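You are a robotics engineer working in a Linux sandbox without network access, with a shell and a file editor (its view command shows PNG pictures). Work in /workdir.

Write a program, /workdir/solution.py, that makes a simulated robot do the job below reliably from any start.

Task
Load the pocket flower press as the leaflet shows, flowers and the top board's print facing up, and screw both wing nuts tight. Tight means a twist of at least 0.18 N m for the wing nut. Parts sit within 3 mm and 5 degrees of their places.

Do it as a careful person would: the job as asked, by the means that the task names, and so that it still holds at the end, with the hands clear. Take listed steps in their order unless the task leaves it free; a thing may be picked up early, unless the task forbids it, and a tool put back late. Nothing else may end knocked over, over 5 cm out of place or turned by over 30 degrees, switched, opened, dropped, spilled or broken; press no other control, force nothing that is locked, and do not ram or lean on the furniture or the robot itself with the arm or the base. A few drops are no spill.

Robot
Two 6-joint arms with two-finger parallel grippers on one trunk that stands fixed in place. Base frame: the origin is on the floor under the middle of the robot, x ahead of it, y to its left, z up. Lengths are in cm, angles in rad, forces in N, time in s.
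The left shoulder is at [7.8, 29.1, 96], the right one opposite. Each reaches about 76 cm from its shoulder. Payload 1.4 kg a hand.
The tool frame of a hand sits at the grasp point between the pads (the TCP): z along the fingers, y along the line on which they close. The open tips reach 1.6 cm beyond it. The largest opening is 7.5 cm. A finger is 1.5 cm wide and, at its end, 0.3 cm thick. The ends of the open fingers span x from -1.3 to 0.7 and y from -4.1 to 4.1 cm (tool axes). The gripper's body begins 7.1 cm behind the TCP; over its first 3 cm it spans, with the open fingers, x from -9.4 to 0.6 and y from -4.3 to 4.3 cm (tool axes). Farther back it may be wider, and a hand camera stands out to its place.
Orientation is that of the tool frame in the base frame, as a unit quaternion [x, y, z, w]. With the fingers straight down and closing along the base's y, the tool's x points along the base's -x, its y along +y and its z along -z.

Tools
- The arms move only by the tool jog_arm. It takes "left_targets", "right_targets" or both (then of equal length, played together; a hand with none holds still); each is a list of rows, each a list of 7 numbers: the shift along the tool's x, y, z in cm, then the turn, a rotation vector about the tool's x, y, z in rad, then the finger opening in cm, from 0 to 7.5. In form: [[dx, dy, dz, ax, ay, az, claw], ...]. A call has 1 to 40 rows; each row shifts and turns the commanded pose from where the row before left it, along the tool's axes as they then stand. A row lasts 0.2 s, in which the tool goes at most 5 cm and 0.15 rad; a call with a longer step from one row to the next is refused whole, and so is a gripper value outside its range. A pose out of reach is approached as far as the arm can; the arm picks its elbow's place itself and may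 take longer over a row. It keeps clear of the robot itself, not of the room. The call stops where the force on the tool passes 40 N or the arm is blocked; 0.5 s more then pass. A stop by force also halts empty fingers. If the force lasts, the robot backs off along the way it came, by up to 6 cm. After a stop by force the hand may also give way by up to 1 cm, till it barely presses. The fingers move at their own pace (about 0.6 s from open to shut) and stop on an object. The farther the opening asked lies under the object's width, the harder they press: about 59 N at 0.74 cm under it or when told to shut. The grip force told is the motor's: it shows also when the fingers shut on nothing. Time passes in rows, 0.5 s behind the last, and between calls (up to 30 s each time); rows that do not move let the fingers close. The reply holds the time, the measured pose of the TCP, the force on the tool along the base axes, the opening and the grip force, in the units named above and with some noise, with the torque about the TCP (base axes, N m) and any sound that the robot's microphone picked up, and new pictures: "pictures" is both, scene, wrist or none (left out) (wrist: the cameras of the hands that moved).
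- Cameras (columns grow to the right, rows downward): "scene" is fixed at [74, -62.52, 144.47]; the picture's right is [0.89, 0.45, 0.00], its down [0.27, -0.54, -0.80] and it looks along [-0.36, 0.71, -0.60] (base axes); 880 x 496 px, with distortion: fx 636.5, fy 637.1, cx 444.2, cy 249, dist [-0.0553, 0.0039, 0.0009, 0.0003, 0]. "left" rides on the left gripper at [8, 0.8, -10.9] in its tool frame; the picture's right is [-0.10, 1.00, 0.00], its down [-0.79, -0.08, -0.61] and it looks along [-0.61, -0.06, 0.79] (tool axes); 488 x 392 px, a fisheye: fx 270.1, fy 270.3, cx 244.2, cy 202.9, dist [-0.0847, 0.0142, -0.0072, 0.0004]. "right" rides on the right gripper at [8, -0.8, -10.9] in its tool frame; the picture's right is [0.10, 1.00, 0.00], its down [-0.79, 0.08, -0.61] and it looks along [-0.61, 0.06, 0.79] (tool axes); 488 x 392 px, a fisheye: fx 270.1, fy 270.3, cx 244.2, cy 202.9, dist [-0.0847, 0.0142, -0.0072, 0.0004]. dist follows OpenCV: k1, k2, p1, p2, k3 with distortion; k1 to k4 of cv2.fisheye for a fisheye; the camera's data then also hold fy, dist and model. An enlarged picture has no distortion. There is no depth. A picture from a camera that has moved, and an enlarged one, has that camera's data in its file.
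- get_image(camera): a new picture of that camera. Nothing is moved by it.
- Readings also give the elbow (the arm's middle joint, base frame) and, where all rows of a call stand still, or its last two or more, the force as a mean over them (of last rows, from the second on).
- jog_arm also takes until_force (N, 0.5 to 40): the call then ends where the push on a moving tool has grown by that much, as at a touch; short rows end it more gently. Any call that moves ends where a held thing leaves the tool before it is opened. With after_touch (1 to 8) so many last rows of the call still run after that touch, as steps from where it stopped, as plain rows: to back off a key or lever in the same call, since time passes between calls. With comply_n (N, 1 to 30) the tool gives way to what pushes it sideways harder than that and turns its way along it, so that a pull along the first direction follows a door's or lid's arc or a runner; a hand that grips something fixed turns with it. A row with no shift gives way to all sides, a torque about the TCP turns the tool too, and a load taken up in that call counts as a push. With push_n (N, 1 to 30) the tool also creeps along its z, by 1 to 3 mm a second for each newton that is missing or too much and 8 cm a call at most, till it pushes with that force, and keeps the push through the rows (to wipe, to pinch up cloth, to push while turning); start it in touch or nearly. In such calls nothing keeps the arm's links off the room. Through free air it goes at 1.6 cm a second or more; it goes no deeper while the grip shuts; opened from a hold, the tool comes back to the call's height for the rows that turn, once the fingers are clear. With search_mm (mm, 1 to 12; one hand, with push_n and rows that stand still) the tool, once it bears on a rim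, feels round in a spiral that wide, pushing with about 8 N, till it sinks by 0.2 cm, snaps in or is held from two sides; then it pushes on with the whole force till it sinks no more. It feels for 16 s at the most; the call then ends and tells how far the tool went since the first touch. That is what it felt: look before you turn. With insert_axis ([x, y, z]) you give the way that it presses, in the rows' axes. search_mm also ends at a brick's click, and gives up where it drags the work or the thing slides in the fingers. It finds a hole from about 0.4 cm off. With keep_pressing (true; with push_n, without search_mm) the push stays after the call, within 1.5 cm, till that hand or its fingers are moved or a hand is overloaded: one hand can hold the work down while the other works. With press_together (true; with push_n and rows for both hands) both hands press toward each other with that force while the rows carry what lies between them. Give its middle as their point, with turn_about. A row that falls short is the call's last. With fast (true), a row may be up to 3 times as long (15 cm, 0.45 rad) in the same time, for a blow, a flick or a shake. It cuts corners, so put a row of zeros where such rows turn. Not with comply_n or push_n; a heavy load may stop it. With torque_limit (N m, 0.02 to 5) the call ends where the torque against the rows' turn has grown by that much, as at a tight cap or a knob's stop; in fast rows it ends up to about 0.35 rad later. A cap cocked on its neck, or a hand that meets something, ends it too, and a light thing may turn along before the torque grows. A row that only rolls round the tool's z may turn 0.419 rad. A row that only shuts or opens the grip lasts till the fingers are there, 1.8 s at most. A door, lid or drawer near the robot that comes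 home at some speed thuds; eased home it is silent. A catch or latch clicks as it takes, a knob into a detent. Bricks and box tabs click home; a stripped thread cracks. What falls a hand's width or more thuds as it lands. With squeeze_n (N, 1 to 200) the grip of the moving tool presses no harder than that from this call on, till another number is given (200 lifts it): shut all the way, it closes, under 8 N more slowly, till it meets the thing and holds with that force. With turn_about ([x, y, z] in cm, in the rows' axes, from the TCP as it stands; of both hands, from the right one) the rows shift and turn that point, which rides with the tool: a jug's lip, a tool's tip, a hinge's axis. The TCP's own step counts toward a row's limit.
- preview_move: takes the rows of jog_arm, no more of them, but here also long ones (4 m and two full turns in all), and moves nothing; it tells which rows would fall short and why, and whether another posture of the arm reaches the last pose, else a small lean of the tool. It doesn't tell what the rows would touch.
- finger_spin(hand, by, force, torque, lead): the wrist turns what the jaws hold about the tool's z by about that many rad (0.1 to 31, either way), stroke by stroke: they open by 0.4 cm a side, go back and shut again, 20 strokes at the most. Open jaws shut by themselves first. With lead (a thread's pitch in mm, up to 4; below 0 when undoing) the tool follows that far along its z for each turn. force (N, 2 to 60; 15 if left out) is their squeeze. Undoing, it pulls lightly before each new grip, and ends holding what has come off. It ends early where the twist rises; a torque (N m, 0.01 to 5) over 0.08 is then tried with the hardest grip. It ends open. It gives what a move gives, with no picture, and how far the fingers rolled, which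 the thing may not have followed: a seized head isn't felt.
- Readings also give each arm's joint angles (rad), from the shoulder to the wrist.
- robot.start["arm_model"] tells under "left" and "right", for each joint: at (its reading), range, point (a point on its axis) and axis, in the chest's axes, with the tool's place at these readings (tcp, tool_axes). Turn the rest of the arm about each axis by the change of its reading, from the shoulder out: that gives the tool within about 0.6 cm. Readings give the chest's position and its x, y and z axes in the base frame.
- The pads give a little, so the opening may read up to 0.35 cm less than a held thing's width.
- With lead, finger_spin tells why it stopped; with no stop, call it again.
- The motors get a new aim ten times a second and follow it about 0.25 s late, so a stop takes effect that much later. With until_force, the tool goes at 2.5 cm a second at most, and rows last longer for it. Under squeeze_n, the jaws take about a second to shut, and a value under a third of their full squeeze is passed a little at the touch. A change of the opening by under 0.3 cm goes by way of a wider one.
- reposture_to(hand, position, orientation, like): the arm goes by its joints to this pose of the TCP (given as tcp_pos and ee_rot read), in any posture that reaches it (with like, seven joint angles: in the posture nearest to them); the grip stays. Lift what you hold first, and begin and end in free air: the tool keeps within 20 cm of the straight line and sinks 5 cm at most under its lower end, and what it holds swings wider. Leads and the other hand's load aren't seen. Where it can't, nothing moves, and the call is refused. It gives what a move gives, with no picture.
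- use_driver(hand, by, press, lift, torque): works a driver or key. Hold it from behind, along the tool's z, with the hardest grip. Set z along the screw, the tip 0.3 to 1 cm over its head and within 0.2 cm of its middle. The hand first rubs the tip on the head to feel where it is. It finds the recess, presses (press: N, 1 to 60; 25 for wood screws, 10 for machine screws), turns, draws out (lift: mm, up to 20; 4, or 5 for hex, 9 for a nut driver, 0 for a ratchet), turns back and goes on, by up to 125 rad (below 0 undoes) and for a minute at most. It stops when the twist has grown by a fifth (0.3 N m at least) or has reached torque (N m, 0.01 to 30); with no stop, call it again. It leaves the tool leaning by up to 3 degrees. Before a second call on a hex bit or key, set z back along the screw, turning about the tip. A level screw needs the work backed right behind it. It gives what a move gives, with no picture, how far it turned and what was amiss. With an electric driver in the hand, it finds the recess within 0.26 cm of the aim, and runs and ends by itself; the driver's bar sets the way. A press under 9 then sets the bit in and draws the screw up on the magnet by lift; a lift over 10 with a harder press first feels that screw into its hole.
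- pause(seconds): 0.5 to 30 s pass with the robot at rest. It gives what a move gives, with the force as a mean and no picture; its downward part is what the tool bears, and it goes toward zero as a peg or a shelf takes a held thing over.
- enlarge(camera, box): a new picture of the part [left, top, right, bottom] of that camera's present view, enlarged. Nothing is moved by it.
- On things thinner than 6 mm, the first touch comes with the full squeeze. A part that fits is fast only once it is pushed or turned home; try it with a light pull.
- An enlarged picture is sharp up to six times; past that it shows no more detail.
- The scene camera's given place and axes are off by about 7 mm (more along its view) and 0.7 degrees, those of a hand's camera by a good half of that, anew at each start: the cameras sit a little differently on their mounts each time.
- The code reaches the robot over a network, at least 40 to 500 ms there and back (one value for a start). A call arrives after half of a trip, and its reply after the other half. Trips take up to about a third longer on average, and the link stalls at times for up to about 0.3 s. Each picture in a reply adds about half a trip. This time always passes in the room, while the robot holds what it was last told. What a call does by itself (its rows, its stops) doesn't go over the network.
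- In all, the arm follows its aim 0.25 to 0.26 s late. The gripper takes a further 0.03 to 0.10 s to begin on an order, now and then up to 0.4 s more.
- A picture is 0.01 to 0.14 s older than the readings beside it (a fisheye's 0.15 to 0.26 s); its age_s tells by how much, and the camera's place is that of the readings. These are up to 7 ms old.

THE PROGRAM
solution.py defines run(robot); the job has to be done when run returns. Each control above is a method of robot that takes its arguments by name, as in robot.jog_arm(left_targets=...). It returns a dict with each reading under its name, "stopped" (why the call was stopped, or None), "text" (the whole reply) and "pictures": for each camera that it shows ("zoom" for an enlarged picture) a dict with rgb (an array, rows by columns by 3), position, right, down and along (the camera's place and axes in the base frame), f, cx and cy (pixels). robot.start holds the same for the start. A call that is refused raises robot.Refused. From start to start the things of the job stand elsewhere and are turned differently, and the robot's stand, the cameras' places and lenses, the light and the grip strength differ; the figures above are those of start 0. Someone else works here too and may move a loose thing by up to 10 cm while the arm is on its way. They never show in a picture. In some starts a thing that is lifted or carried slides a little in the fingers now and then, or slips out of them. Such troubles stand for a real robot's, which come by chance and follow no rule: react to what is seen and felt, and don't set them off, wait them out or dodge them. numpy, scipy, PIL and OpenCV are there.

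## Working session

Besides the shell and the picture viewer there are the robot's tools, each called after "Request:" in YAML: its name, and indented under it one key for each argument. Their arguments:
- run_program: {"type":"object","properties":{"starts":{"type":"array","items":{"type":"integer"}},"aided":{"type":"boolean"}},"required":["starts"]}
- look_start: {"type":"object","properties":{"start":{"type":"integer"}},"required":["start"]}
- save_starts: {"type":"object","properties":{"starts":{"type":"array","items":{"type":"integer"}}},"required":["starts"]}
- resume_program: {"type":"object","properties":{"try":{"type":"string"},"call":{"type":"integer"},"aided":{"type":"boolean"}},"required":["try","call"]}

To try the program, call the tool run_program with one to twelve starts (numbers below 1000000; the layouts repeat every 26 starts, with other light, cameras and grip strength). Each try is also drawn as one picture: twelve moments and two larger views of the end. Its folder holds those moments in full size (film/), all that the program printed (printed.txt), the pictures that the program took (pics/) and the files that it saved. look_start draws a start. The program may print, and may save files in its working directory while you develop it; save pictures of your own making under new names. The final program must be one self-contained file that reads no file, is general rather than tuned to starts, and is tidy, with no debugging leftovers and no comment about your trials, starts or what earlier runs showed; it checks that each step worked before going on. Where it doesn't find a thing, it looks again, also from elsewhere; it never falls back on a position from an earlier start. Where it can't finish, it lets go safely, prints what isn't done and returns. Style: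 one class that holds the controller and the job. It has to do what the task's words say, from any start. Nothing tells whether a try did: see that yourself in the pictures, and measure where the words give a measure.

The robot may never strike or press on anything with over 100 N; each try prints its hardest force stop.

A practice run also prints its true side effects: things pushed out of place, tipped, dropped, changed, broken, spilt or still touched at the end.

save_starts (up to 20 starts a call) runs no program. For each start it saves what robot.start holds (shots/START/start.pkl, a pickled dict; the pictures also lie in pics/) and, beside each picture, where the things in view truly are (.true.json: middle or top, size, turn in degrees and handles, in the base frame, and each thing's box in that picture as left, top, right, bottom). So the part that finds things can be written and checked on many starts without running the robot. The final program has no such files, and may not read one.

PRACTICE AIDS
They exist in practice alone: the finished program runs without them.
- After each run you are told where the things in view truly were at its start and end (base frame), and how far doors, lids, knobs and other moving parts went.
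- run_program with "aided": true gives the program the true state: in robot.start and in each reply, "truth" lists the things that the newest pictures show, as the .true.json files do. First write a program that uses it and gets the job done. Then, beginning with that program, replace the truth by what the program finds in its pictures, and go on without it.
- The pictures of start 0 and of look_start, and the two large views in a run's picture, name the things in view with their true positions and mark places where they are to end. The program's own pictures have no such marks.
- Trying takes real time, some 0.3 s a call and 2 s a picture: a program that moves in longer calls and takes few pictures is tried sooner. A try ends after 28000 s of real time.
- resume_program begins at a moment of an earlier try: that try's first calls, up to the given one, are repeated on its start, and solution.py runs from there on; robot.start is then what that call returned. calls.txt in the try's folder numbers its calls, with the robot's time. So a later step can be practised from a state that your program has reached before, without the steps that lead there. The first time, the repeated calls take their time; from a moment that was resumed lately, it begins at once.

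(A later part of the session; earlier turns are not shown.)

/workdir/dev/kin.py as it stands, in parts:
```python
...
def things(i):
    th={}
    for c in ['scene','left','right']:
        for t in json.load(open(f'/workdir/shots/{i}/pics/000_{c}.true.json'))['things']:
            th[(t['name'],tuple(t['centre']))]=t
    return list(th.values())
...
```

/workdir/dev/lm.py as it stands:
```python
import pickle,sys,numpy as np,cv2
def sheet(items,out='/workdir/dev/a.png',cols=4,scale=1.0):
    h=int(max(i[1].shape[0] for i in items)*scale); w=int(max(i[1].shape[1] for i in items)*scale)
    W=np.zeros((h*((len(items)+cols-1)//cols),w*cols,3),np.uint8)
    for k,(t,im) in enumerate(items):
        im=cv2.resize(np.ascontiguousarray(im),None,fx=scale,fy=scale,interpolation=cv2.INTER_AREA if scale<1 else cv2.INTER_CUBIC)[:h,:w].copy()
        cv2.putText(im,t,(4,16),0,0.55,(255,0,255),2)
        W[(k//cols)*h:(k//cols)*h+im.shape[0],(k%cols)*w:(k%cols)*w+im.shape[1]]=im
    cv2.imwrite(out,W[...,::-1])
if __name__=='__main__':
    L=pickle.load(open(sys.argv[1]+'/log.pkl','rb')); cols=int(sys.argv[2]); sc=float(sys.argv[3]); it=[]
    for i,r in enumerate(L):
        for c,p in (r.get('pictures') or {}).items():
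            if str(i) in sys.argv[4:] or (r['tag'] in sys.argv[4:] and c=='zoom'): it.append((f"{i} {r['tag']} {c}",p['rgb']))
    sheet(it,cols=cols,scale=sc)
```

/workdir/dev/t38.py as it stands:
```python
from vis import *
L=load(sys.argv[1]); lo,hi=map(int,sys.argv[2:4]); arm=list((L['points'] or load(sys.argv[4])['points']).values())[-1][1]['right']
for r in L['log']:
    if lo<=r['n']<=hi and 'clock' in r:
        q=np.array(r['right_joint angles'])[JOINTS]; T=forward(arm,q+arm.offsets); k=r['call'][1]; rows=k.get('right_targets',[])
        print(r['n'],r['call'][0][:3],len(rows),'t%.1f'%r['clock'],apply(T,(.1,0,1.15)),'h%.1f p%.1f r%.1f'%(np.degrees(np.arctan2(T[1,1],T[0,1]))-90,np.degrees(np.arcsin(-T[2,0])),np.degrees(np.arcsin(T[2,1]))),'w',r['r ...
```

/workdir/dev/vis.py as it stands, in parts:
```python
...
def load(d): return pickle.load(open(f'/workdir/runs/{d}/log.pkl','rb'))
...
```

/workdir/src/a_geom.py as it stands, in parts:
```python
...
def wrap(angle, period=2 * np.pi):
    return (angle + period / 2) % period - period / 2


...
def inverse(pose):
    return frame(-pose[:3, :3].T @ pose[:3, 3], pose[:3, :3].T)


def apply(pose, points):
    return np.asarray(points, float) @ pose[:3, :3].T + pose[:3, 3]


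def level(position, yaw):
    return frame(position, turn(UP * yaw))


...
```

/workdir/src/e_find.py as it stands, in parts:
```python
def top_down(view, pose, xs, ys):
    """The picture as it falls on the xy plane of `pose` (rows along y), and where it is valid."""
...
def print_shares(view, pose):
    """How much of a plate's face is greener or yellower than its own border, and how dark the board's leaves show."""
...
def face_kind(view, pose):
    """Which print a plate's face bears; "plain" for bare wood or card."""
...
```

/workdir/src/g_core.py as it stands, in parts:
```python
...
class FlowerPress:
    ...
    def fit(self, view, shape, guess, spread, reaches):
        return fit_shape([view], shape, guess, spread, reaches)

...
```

View /workdir/runs/031_start6/film.png

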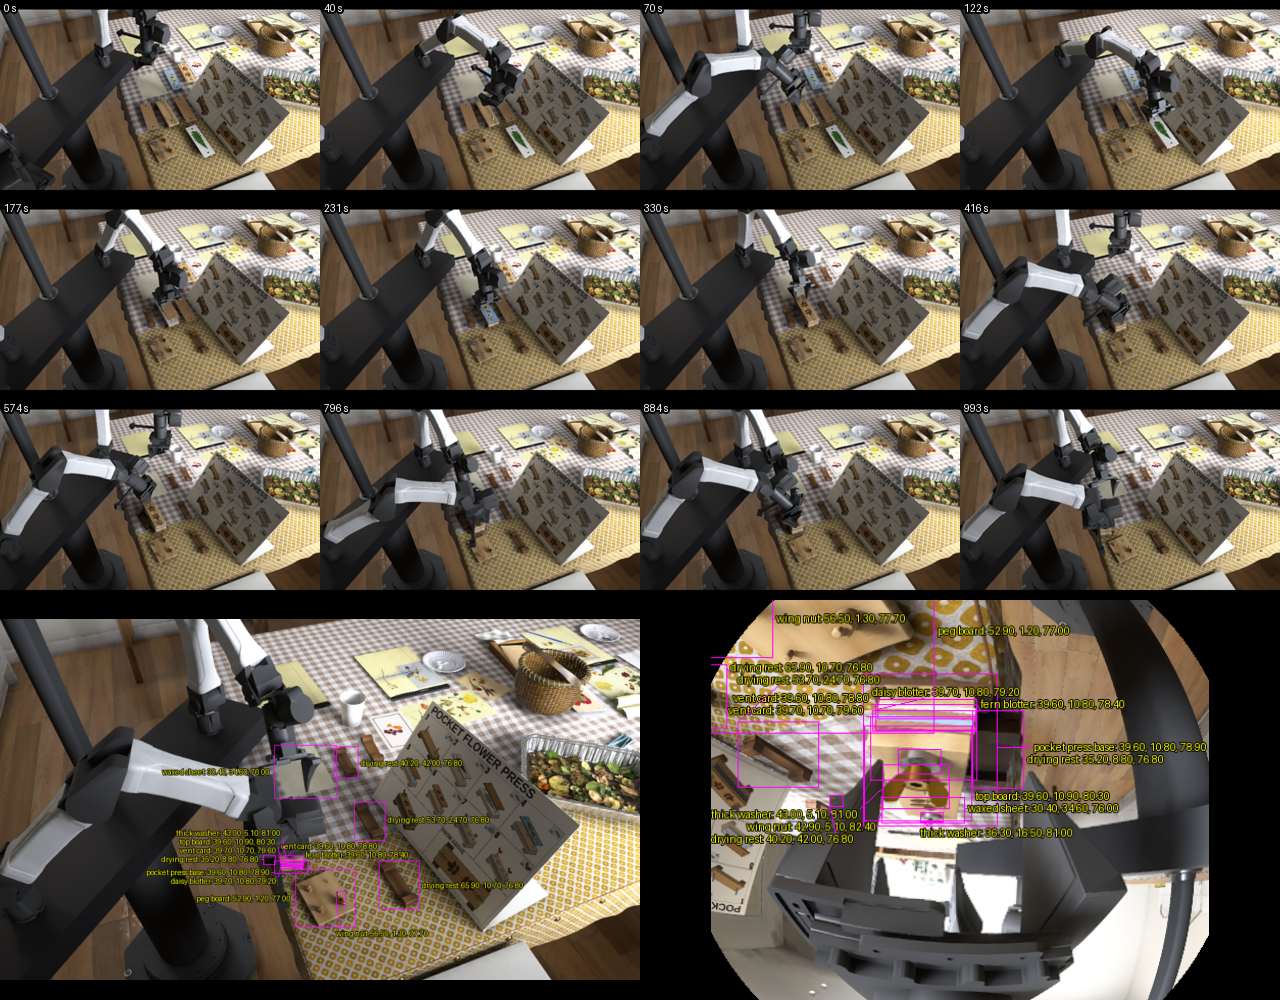

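```bash
cd /workdir/dev; cat > t42.py <<'E'
from vis import *
from kin import things,start
for i in range(26):
    T=things(i); b=[t for t in T if t['name']=='pocket press base'][0]; c=np.array(b['centre']); y=np.radians(b['yaw']); y=wrap(y,np.pi); P=inverse(level(c,y))
    out=set()
    for t in T:
        if t['name'] in('drying rest','peg board','paper cup','waxed sheet'):
            p=apply(P,t['centre'])
            if np.hypot(*p[:2])<24: out.add('%s(%.0f %.0f y%.0f)'%(t['name'][:3],p[0],p[1],np.degrees(wrap(np.radians(t['yaw'])-y,np.pi))))
    print(i,np.round(c[:2]),'%.0f'%np.degrees(y),*sorted(out))
print([t for t in things(6) if t['name'] in('drying rest','peg board')][:6])
E
python t42.py | cut -c1-900
```

```text
0 [43.  8.] -52 dry(-0 -13 y-5) dry(-5 8 y7) peg(18 -7 y22)
1 [41.  3.] -37 dry(-17 13 y-13)
2 [43.  6.] -46 wax(-24 1 y1)
3 [45.  0.] -41 dry(1 11 y-4)
4 [40.  4.] -50 dry(-1 9 y5) wax(-23 -3 y5)
5 [44.  1.] -45 dry(-2 11 y-5) peg(19 -8 y-11) wax(-24 -1 y0)
6 [47. 19.] -42 dry(-1 -9 y-5) dry(1 9 y-3) peg(17 -9 y4) wax(-23 0 y-3)
7 [46.  4.] -48 dry(-9 9 y-6) peg(23 -6 y-13)
8 [43.  8.] -50 dry(-2 12 y3) dry(-21 10 y4) dry(4 -10 y-3) wax(-23 -2 y5)
9 [47.  4.] -54 dry(-5 -12 y26) dry(-6 9 y9)
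10 [43.  8.] -46 dry(-6 -10 y-1) dry(2 10 y-4) wax(-23 0 y1)
11 [45. -3.] -46 dry(-7 8 y2)
12 [41.  4.] -47 dry(-17 12 y1) dry(3 10 y4) peg(21 -9 y8) wax(-19 -2 y2)
13 [41.  4.] -47 dry(-16 9 y2) dry(-3 -10 y-4) dry(2 8 y4) wax(-19 -2 y2)
14 [42.  3.] -48 dry(-3 -14 y-5) dry(-3 8 y3)
15 [44.  6.] -37 dry(-20 13 y-3) dry(-7 -11 y-20) dry(1 12 y3) peg(18 -10 y2)
16 [42.  2.] -38 dry(3 11 y-4) peg(19 -10 y-12) wax(-22 3 y-7)
17 [43.  6.] -44 dry(3 12 y-26)
18 [42.  2.] -46 dry(-3 9 y1)
19 [44.  7.] -34 dry(-8 -12 y-2) dry(2 11 y-11) peg(16 -12 y23)
20 [42.  2.] -49 dry(-1 -13 y12) dry(-3 8 y6) peg(17 -8 y-6)
21 [41.  4.] -44 dry(-0 9 y-6) peg(21 -10 y7) wax(-24 -0 y-1)
22 [41.  3.] -35 dry(-14 15 y-1) dry(-4 -11 y-23) dry(4 12 y-13) wax(-20 4 y-10)
23 [49.  3.] -39 dry(-3 10 y-4) peg(16 -12 y10)
24 [42.  1.] -43 dry(-19 13 y14) dry(2 9 y1) peg(18 -7 y-11) wax(-22 2 y-2)
25 [46.  6.] -46
[{'name': 'drying rest', 'centre': [40.3, 13.7, 76.8], 'size': [11.0, 3.2, 1.6], 'yaw': -47.0, 'tilt': 0, 'foot_top_z': [76.0, 77.6], 'box': [478, 178, 508, 209]}, {'name': 'drying rest', 'centre': [53.7, 24.7, 76.8], 'size': [11.0, 3.2, 1.6], 'yaw': -45.0, 'tilt': 0, 'foot_top_z': [76.0, 77.6], 'box': [474, 229, 502, 254]}, {'name': 'drying rest', 'centre': [44.8, 50.3, 76.8], 'size': [11.0, 3.2, 1.6], 'yaw': -50.0, 'tilt': 0, 'foot_top_z': [76.0, 77.6]}, {'name': 'peg board', 'centre': [53.0, 1.3, 77.0], 'size': [11.0, 8.4, 2.1], 'yaw': -38.0, 'tilt': 0, 'foot_top_z': [76.0, 78.1], 'box': [414, 215, 463, 265]}]
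```

```bash
cd /workdir; for s in 1 6 12 23; do grep -E 'calibrate|locate_press' runs/031_start$s/log.txt | cut -c1-150 | sed -e 's/0.0 -0.0//' -e 's/-> rec q//' | head -12; echo; done; grep -v '>>' runs/031_start1/log.txt | tail -12 | cut -c1-150
```

```text
20 calibrate<3 left -> True q 0.83 0.82 0.77 (42.66 2.68 78.20 |  -36.8) [ 0.21  0.18 -0.57 -3.66  1.06  0.51] [1.12 1.23 0.98 0.58 0.71 0.88 
38 calibrate<21 right -> True q 0.80 0.79 0.74 (41.22 1.09 78.20 |  -39.2) [-2.62  0.41  0.53  2.15  1.05  1.13] [0.63 0.52 0.74 0.6  0.4  0.8
60 locate_press<58 left  0.75 0.32 0.35 (42.78 2.63 78.20 |  -36.5)
165 locate_press<163 right  0.77 0.33 0.32 (40.97 1.44 78.20 |  -39.1)
201 locate_press<199 right  0.71 (40.95 1.38 78.20 |  -39.1)
234 locate_press<232 right  0.69 (40.99 1.36 78.20 |  -39.3)
259 locate_press<257 right  0.72 (40.79 1.32 78.20 |  -40.3)
263 locate_press<261 left  0.69 0.33 0.26 (42.20 2.88 78.20 |  -38.0)

20 calibrate<3 left -> True q 0.78 0.83 0.73 (46.47 18.77 78.20 |  -42.1) [ 0.06 -0.08  0.32  0.86 -0.75  1.46] [0.49 0.8  1.18 1.13 0.66 0.58
36 calibrate<21 right -> True q 0.74 0.68 0.62 (47.04 19.36 78.20 |  -40.9) [ 1.88 -0.19  0.27 -1.47  4.18  2.69] [0.55 0.31 1.16 0.55 0.69 0.
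55 locate_press<53 left  0.74 (46.49 18.56 78.20 |  -42.4)
143 locate_press<141 left  0.72 (46.22 18.61 78.20 |  -42.1)
151 locate_press<149 left  0.62 (42.23 13.74 78.20 |  -41.3)
154 locate_press<152 right  0.55 (42.87 14.23 78.20 |  -40.3)
264 locate_press<262 right  0.51 (42.79 14.23 78.20 |  -40.9)
300 locate_press<298 right  0.50 (42.78 14.16 78.20 |  -38.8)
327 locate_press<325 right  0.61 (42.55 13.80 78.20 |  -40.8)
331 locate_press<329 left  0.50 0.28 0.67 (41.89 13.14 78.20 |  -42.2)

20 calibrate<3 left -> True q 0.78 0.81 0.74 (41.48 3.60 78.20 |  -47.5) [-0.42  0.02 -0.1  -0.96 -2.08  0.71] [1.46 1.92 0.97 1.69 1.26 0.8  
38 calibrate<21 right -> True q 0.80 0.81 0.70 (41.58 3.68 78.20 |  -47.1) [-0.4  -0.09  0.47 -0.75  0.73  0.37] [0.92 0.57 0.95 0.7  0.89 0.6

24 calibrate<7 left -> True q 0.78 0.81 0.77 (48.60 2.99 78.20 |  -39.8) [-0.24  0.02  0.31 -0.12 -1.56 -1.97] [0.93 1.89 0.84 1.19 1.3  1.32 
42 calibrate<25 right -> True q 0.78 0.79 0.76 (48.61 2.98 78.20 |  -39.4) [-0.37  0.12  0.35  0.7   0.47  0.04] [1.09 0.8  0.73 1.08 0.9  1.2
161 locate_press<159 right  0.69 (48.18 3.32 78.20 |  -38.9)
189 locate_press<187 right  0.61 (48.23 3.19 78.20 |  -39.3)
225 locate_press<223 right  0.66 (48.28 3.07 78.20 |  -39.5)
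247 locate_press<245 right  0.64 (47.76 2.70 78.20 |  -40.1)
251 locate_press<249 left  0.64 (47.86 2.60 78.20 |  -40.3)
514 locate_press<512 right  0.67 (48.22 2.87 78.20 |  -42.7)
530 locate_press<528 right  0.42 0.36 0.60 (47.51 2.25 78.20 |  -43.5)
534 locate_press<532 right  0.58 (47.52 2.26 78.20 |  -43.5)

254 see_part_at_bolt<253 right 1 -> [45.85 -2.89 81.73] q 0.79 0.85 [0.3 -0.1 -1.1]
255 thread_part<245 right 1 -> True q 0.86 0.79 0.85 
259 locate_press<257 right -> rec q 0.72 (40.79 1.32 78.20 | 0.0 -0.0 -40.3)
260 sight_nut<259 right -> ((45.93 -2.89 82.33 | 0.0 -0.0 124.7) 0.53) q 0.90 0.79 
260 part_is_on<257 right nut 1 -> True q 0.72 0.90 0.79 
260 CP s10
263 locate_press<261 left -> rec q 0.69 0.33 0.26 (42.20 2.88 78.20 | 0.0 -0.0 -38.0)
267 hold_press<261 left -> None q 0.69 0.33 0.26 5.15
269 sight_nut<268 right -> (None None) q 0.31 0.28 0.36 
271 sight_nut<270 right -> (None None) q 0.27 0.33 0.39 
273 sight_nut<272 right -> (None None) q 0.33 0.34 0.28 
275 screw<267 right -> False q 0.33 0.34 0.28 
```

```bash
cd /workdir/dev; python t38.py 031_start6 444 480 | cut -c1-140; grep -n '>>' ../runs/031_start6/log.txt | tail -5 | cut -c1-250; grep -c 'sight_nut.*None None' ../runs/031_start6/log.txt; grep 'sight_nut.*None None' ../runs/031_start6/log.txt
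```

```text
444 jog 3 t919.9 [47.28  8.6  82.65] h-13.5 p39.0 r-1.9 w 1.22 59.0 [-1.4, -2.9, 0.2] [0.42, -0.21, 0.39]
445 jog 3 t921.6 [47.24  8.56 82.73] h-13.6 p38.9 r-2.0 w 5.51 0.0 [-5.3, -6.5, -0.8] [0.08, -0.05, 0.02]
446 jog 17 t925.9 [47.25  8.79 83.  ] h75.6 p39.1 r-0.3 w 5.51 0.1 [-3.8, -3.5, -1.1] [0.03, -0.12, 0.03]
448 jog 3 t927.8 [46.98  8.88 82.54] h74.6 p38.9 r1.1 w 5.51 0.0 [-4.7, -3.3, -1.3] [0.04, -0.03, 0.01]
449 jog 3 t929.2 [47.08  8.83 82.49] h75.1 p38.8 r0.5 w 5.51 0.1 [-0.5, 0.2, 1.3] [-0.04, 0.04, 0.02]
450 jog 3 t930.6 [47.19  8.9  82.55] h74.3 p39.0 r0.7 w 5.51 0.0 [0.2, 0.7, 0.4] [-0.03, 0.02, 0.01]
451 jog 3 t932.0 [47.23  8.89 82.48] h74.0 p39.2 r0.8 w 5.51 0.1 [6.9, 4.5, -0.2] [-0.09, 0.08, -0.02]
452 jog 3 t933.6 [47.19  8.93 82.48] h74.0 p39.2 r0.8 w 3.23 58.6 [0.1, -0.5, -0.4] [0.03, 0.02, -0.01]
453 jog 24 t941.2 [47.32  8.84 82.55] h13.9 p39.6 r0.2 w 3.23 59.2 [-4.3, -5.0, 0.4] [-0.1, -0.05, 0.08]
454 jog 3 t942.6 [47.28  8.79 82.48] h14.0 p39.5 r0.1 w 3.23 59.0 [0.8, 1.3, 1.0] [-0.13, 0.08, 0.02]
455 jog 3 t944.2 [47.28  8.79 82.48] h14.0 p39.5 r0.1 w 5.54 0.0 [2.3, 1.2, 0.3] [-0.04, 0.07, -0.02]
456 jog 18 t948.6 [47.1   8.91 82.29] h-255.4 p38.9 r0.1 w 5.54 0.1 [4.5, 2.3, -0.3] [0.02, 0.13, -0.01]
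458 jog 3 t950.5 [47.11  8.82 82.52] h-254.9 p38.6 r-0.1 w 5.54 0.0 [-8.4, -4.2, -0.6] [0.06, -0.04, -0.03]
459 jog 3 t952.3 [47.11  8.86 82.69] h-254.9 p38.7 r-0.1 w 1.19 59.0 [-0.2, 0.0, 0.1] [-0.03, 0.09, -0.02]
460 jog 34 t961.1 [47.18  8.76 82.6 ] h15.0 p38.6 r-0.7 w 1.09 59.1 [-4.3, -5.9, 0.3] [0.13, -0.07, 0.08]
461 jog 3 t962.6 [47.28  8.69 82.71] h15.0 p38.7 r-0.7 w 1.09 58.6 [1.2, 1.1, 0.3] [-0.07, 0.05, 0.01]
462 jog 3 t964.2 [47.31  8.73 82.73] h15.0 p38.8 r-0.7 w 5.54 0.1 [2.1, 1.7, 0.7] [-0.04, 0.02, -0.03]
463 jog 18 t968.7 [47.02  8.91 82.9 ] h-255.1 p39.0 r0.2 w 5.54 0.0 [-0.8, -0.7, -0.2] [-0.01, 0.03, 0.0]
465 jog 5 t971.0 [46.88  9.04 82.89] h-237.3 p37.3 r-9.4 w 5.54 0.0 [-2.2, -1.3, -0.3] [0.01, 0.03, -0.04]
466 jog 4 t972.7 [46.34  8.15 82.6 ] h-239.9 p38.5 r-2.9 w 5.54 0.1 [2.6, 2.2, -0.5] [-0.07, 0.07, -0.04]
467 jog 3 t974.3 [46.91  8.72 82.72] h-242.0 p38.9 r-3.6 w 5.54 0.0 [3.4, 2.2, -1.2] [-0.04, 0.08, 0.0]
468 jog 3 t975.8 [47.02  8.75 83.04] h-242.1 p39.2 r-4.0 w 5.54 0.0 [2.2, 1.9, 0.5] [0.02, 0.04, -0.02]
469 jog 3 t977.2 [47.08  8.79 82.76] h-242.1 p39.2 r-4.1 w 5.54 0.2 [-2.4, -1.6, 0.3] [0.05, -0.06, -0.01]
471 jog 3 t979.1 [47.06  8.83 82.76] h-242.5 p39.4 r-3.8 w 5.54 0.1 [-0.1, 0.6, -0.6] [0.0, 0.03, -0.04]
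472 jog 3 t980.5 [46.87  8.68 82.5 ] h-242.1 p39.3 r-3.5 w 5.54 0.0 [4.5, 2.6, -0.4] [-0.02, 0.05, 0.0]
473 jog 3 t982.2 [46.58  8.35 82.69] h-242.0 p39.3 r-3.8 w 5.54 0.0 [7.5, 4.2, 0.7] [-0.02, 0.03, -0.01]
474 jog 3 t983.6 [45.94  7.68 81.75] h-240.9 p39.0 r-5.8 w 5.54 1.1 [5.6, 3.2, -1.9] [0.02, -0.1, 0.03]
475 jog 4 t985.2 [43.98  5.54 81.61] h-240.0 p38.4 r-7.0 w 5.58 2.4 [0.6, 0.5, -2.1] [0.08, 0.02, -0.08]
476 jog 3 t986.8 [44.31  5.56 82.02] h-240.1 p38.2 r-7.9 w 3.23 58.9 [7.0, 3.3, 0.4] [0.07, -0.13, -0.05]
477 jog 0 t988.8 [43.35  5.22 81.94] h-240.0 p38.5 r-5.6 w 3.23 58.9 [4.0, 2.3, 0.1] [0.08, -0.32, -0.07]
478 jog 0 t991.0 [43.3   5.18 81.96] h-240.0 p38.5 r-5.4 w 3.23 59.0 [3.2, 1.7, 1.0] [0.09, -0.28, -0.08]
479 jog 3 t992.6 [41.51  4.23 81.57] h-239.9 p38.3 r-0.7 w 7.49 0.1 [1.2, 0.6, 0.1] [-0.02, -0.11, 0.04]
134:   >> 441 jog_arm ['stopped in row 14 (right hand): the torque grew by the amount asked; the commanded pose is now the measured one']
3
367 sight_nut<366 right -> (None None) q 0.28 0.26 0.33 
384 sight_nut<383 right -> (None None) q 0.24 0.26 0.21 
401 sight_nut<400 right -> (None None) q 0.24 0.30 0.30 
```

```bash
cd /workdir/dev; grep -v '>>' ../runs/031_start12/log.txt | cut -c1-130 | head -12; cat > t43.py <<'E'
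from vis import *
for run in sys.argv[1:]:
    L=load(run); seen=set()
    for f in L['fits']:
        w=f.who.split('/')[1]
        if w in('sight_card','see_card') and f.fit.quality>.5 or (w=='layer_is_on' and f.reaches==(12,4)):
            v=Record(**vars(f.view)); v.image=v.rgb.astype(np.float32)+12; v.hidden=None if v.hidden is None else v.hidden.astype(np.float32)
            r=print_shares(v,f.fit.pose)
            if w!='see_card': print(run[-7:],f.n,w[:7],r and 'g%.2f y%.2f l%.2f p%.2f'%(r.green,r.yellow,r.leaves,r.plain),r and r.border,face_kind(v,f.fit.pose))
E
python t43.py 031_start12 031_start1 031_start6 031_start23; ls; sed -n 1,30p t2[0-9].py | grep -l face_kind t*.py
```

```text
0 CP s0
20 calibrate<3 left -> True q 0.78 0.81 0.74 (41.48 3.60 78.20 | 0.0 -0.0 -47.5) [-0.42  0.02 -0.1  -0.96 -2.08  0.71] [1.46 1.92 
38 calibrate<21 right -> True q 0.80 0.81 0.70 (41.58 3.68 78.20 | 0.0 -0.0 -47.1) [-0.4  -0.09  0.47 -0.75  0.73  0.37] [0.92 0.5
39 CP s1
42 sight_card<40 left fern -> None q 0.87 
42 take_card<39 left fern -> False q 0.87 7.49
start12 41 sight_c g0.19 y0.00 l0.03 p0.57 [ 5.35 -0.15  0.04] None
_start1 41 sight_c g0.45 y0.00 l0.15 p0.50 [ 5.46 -0.12 -0.06] fern
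_start1 73 layer_i g0.34 y0.00 l-0.05 p0.62 [ 5.52 -0.09 -0.04] fern
_start1 75 sight_c g0.00 y0.00 l-0.02 p1.00 [4.92 0.35 0.41] plain
_start1 102 layer_i g0.00 y0.00 l-0.02 p1.00 [5.02 0.28 0.37] plain
_start1 104 sight_c g0.00 y0.20 l0.05 p0.66 [ 4.88 -0.29 -0.21] daisy
_start1 119 layer_i g0.00 y0.20 l-0.01 p0.66 [ 5.34 -0.39 -0.3 ] daisy
_start1 144 layer_i g0.00 y0.00 l-0.02 p1.00 [4.97 0.28 0.37] plain
_start1 146 sight_c g0.00 y0.00 l0.58 p0.86 [4.91 0.34 0.5 ] board
_start1 162 layer_i g0.00 y0.00 l0.53 p0.90 [5.16 0.18 0.33] board
_start6 43 sight_c g0.45 y0.00 l0.01 p0.52 [ 5.46 -0.1  -0.03] fern
_start6 64 layer_i g0.42 y0.00 l-0.09 p0.55 [ 5.52 -0.1  -0.03] fern
_start6 66 sight_c g0.00 y0.00 l0.00 p1.00 [5.18 0.27 0.38] plain
_start6 81 layer_i g0.00 y0.00 l-0.03 p1.00 [5.14 0.27 0.4 ] plain
_start6 85 sight_c g0.00 y0.19 l0.00 p0.67 [ 5.35 -0.37 -0.25] daisy
_start6 100 layer_i g0.00 y0.19 l-0.01 p0.66 [ 5.4  -0.39 -0.24] daisy
_start6 102 sight_c g0.00 y0.00 l-0.01 p1.00 [4.9  0.31 0.41] plain
_start6 118 layer_i g0.00 y0.00 l-0.02 p1.00 [5.12 0.27 0.39] plain
_start6 120 sight_c g0.00 y0.00 l0.56 p0.80 [5.34 0.17 0.37] board
_start6 141 layer_i g0.00 y0.00 l0.49 p0.92 [5.37 0.16 0.33] board
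start23 47 sight_c g0.40 y0.00 l0.11 p0.53 [ 5.45 -0.12 -0.07] fern
start23 79 layer_i g0.31 y0.00 l0.01 p0.58 [ 5.33 -0.11 -0.06] fern
start23 81 sight_c g0.00 y0.00 l-0.00 p1.00 [4.82 0.27 0.35] plain
start23 100 layer_i g0.00 y0.00 l-0.04 p1.00 [4.84 0.27 0.35] plain
start23 102 sight_c g0.00 y0.18 l-0.00 p0.67 [ 5.18 -0.29 -0.21] daisy
start23 117 layer_i g0.00 y0.16 l-0.02 p0.67 [ 5.11 -0.41 -0.33] daisy
start23 119 sight_c g0.00 y0.00 l-0.02 p1.00 [4.82 0.32 0.37] plain
start23 139 layer_i g0.00 y0.00 l-0.03 p1.00 [4.87 0.26 0.35] plain
start23 141 sight_c g0.00 y0.00 l0.39 p0.78 [4.98 0.23 0.3 ] board
start23 158 layer_i g0.00 y0.00 l0.33 p0.79 [5.21 0.11 0.2 ] board
a.png
b.png
build.sh
e1.py
e10.py
e11.py
e12.py
e13.py
e14.py
e2.py
e20.py
e3.py
e4.py
e5.py
e6.py
e7.py
e8.py
e9.py
fits.py
harness.py
jt.py
kin.py
leaf.py
lib0.py
lib1.py
lib2.py
lib3.py
lm.py
m0.png
m12.png
m18.png
m24.png
m6.png
mont.py
moves.py
obs.pkl
obs2.pkl
reach.py
t1.py
t10.py
t11.py
t12.py
t13.py
t14.py
t15.py
t16.py
t17.py
t18.py
t19.py
t2.py
t20.py
t21.pkl
t21.py
t22.py
t23.py
t24.py
t25.py
t26.py
t27.py
t28.py
t29.py
t3.py
t30.py
t31.py
t32.py
t33.py
t34.py
t35.py
t36.py
t37.py
t38.py
t39.py
t4.py
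t40.py
t41.py
t42.py
t43.py
t5.py
t6.py
t7.py
t8.py
t9.py
t_ik.py
tmp.py
vis.py
t43.py
```

```bash
cd /workdir/dev; cat > t44.py <<'E'
from vis import *
import os
def shares(view,pose):
    xs, ys = np.arange(-5.4, 5.5, 0.1), np.arange(-2.3, 2.31, 0.1)
    patch, valid = top_down(view, pose, xs, ys); rim = np.abs(ys) > 2.05
    valid = valid[~rim] & valid[rim].all(0)
    if valid.mean()<.3: return None
    border = ndimage.median_filter(np.median(patch[rim], 0), (11, 1), mode="nearest")
    light, red, yellow = (patch[~rim] - border)[valid].T
    return [np.mean((red<-a)&(light<-b)) for a,b in((.3,.15),(.2,.1),(.12,.07))]
res={}
for run in sorted(os.listdir('../runs')):
    try: L=load(run); L['fits']
    except Exception: continue
    for f in L['fits']:
        try: w=f.who.split('/')[1]
        except Exception: continue
        if w=='sight_card' and f.fit.quality>.55 or (w=='layer_is_on' and f.reaches==(12,4) and f.fit.quality>.5):
            v=Record(**vars(f.view)); v.image=v.rgb.astype(np.float32)+12; v.hidden=None if v.hidden is None else v.hidden.astype(np.float32)
            s=shares(v,f.fit.pose)
            if s: res.setdefault(face_kind(v,f.fit.pose),[]).append(s)
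for k,a in res.items(): a=np.array(a); print(k,len(a),a.min(0),a.max(0))
E
python t44.py
```

```text
fern 29 [0.22 0.34 0.38] [0.46 0.48 0.52]
plain 35 [0. 0. 0.] [0. 0. 0.]
None 2 [0.19 0.39 0.46] [0.19 0.39 0.46]
daisy 15 [0. 0. 0.] [0. 0. 0.]
board 13 [0. 0. 0.] [0.   0.   0.01]
```

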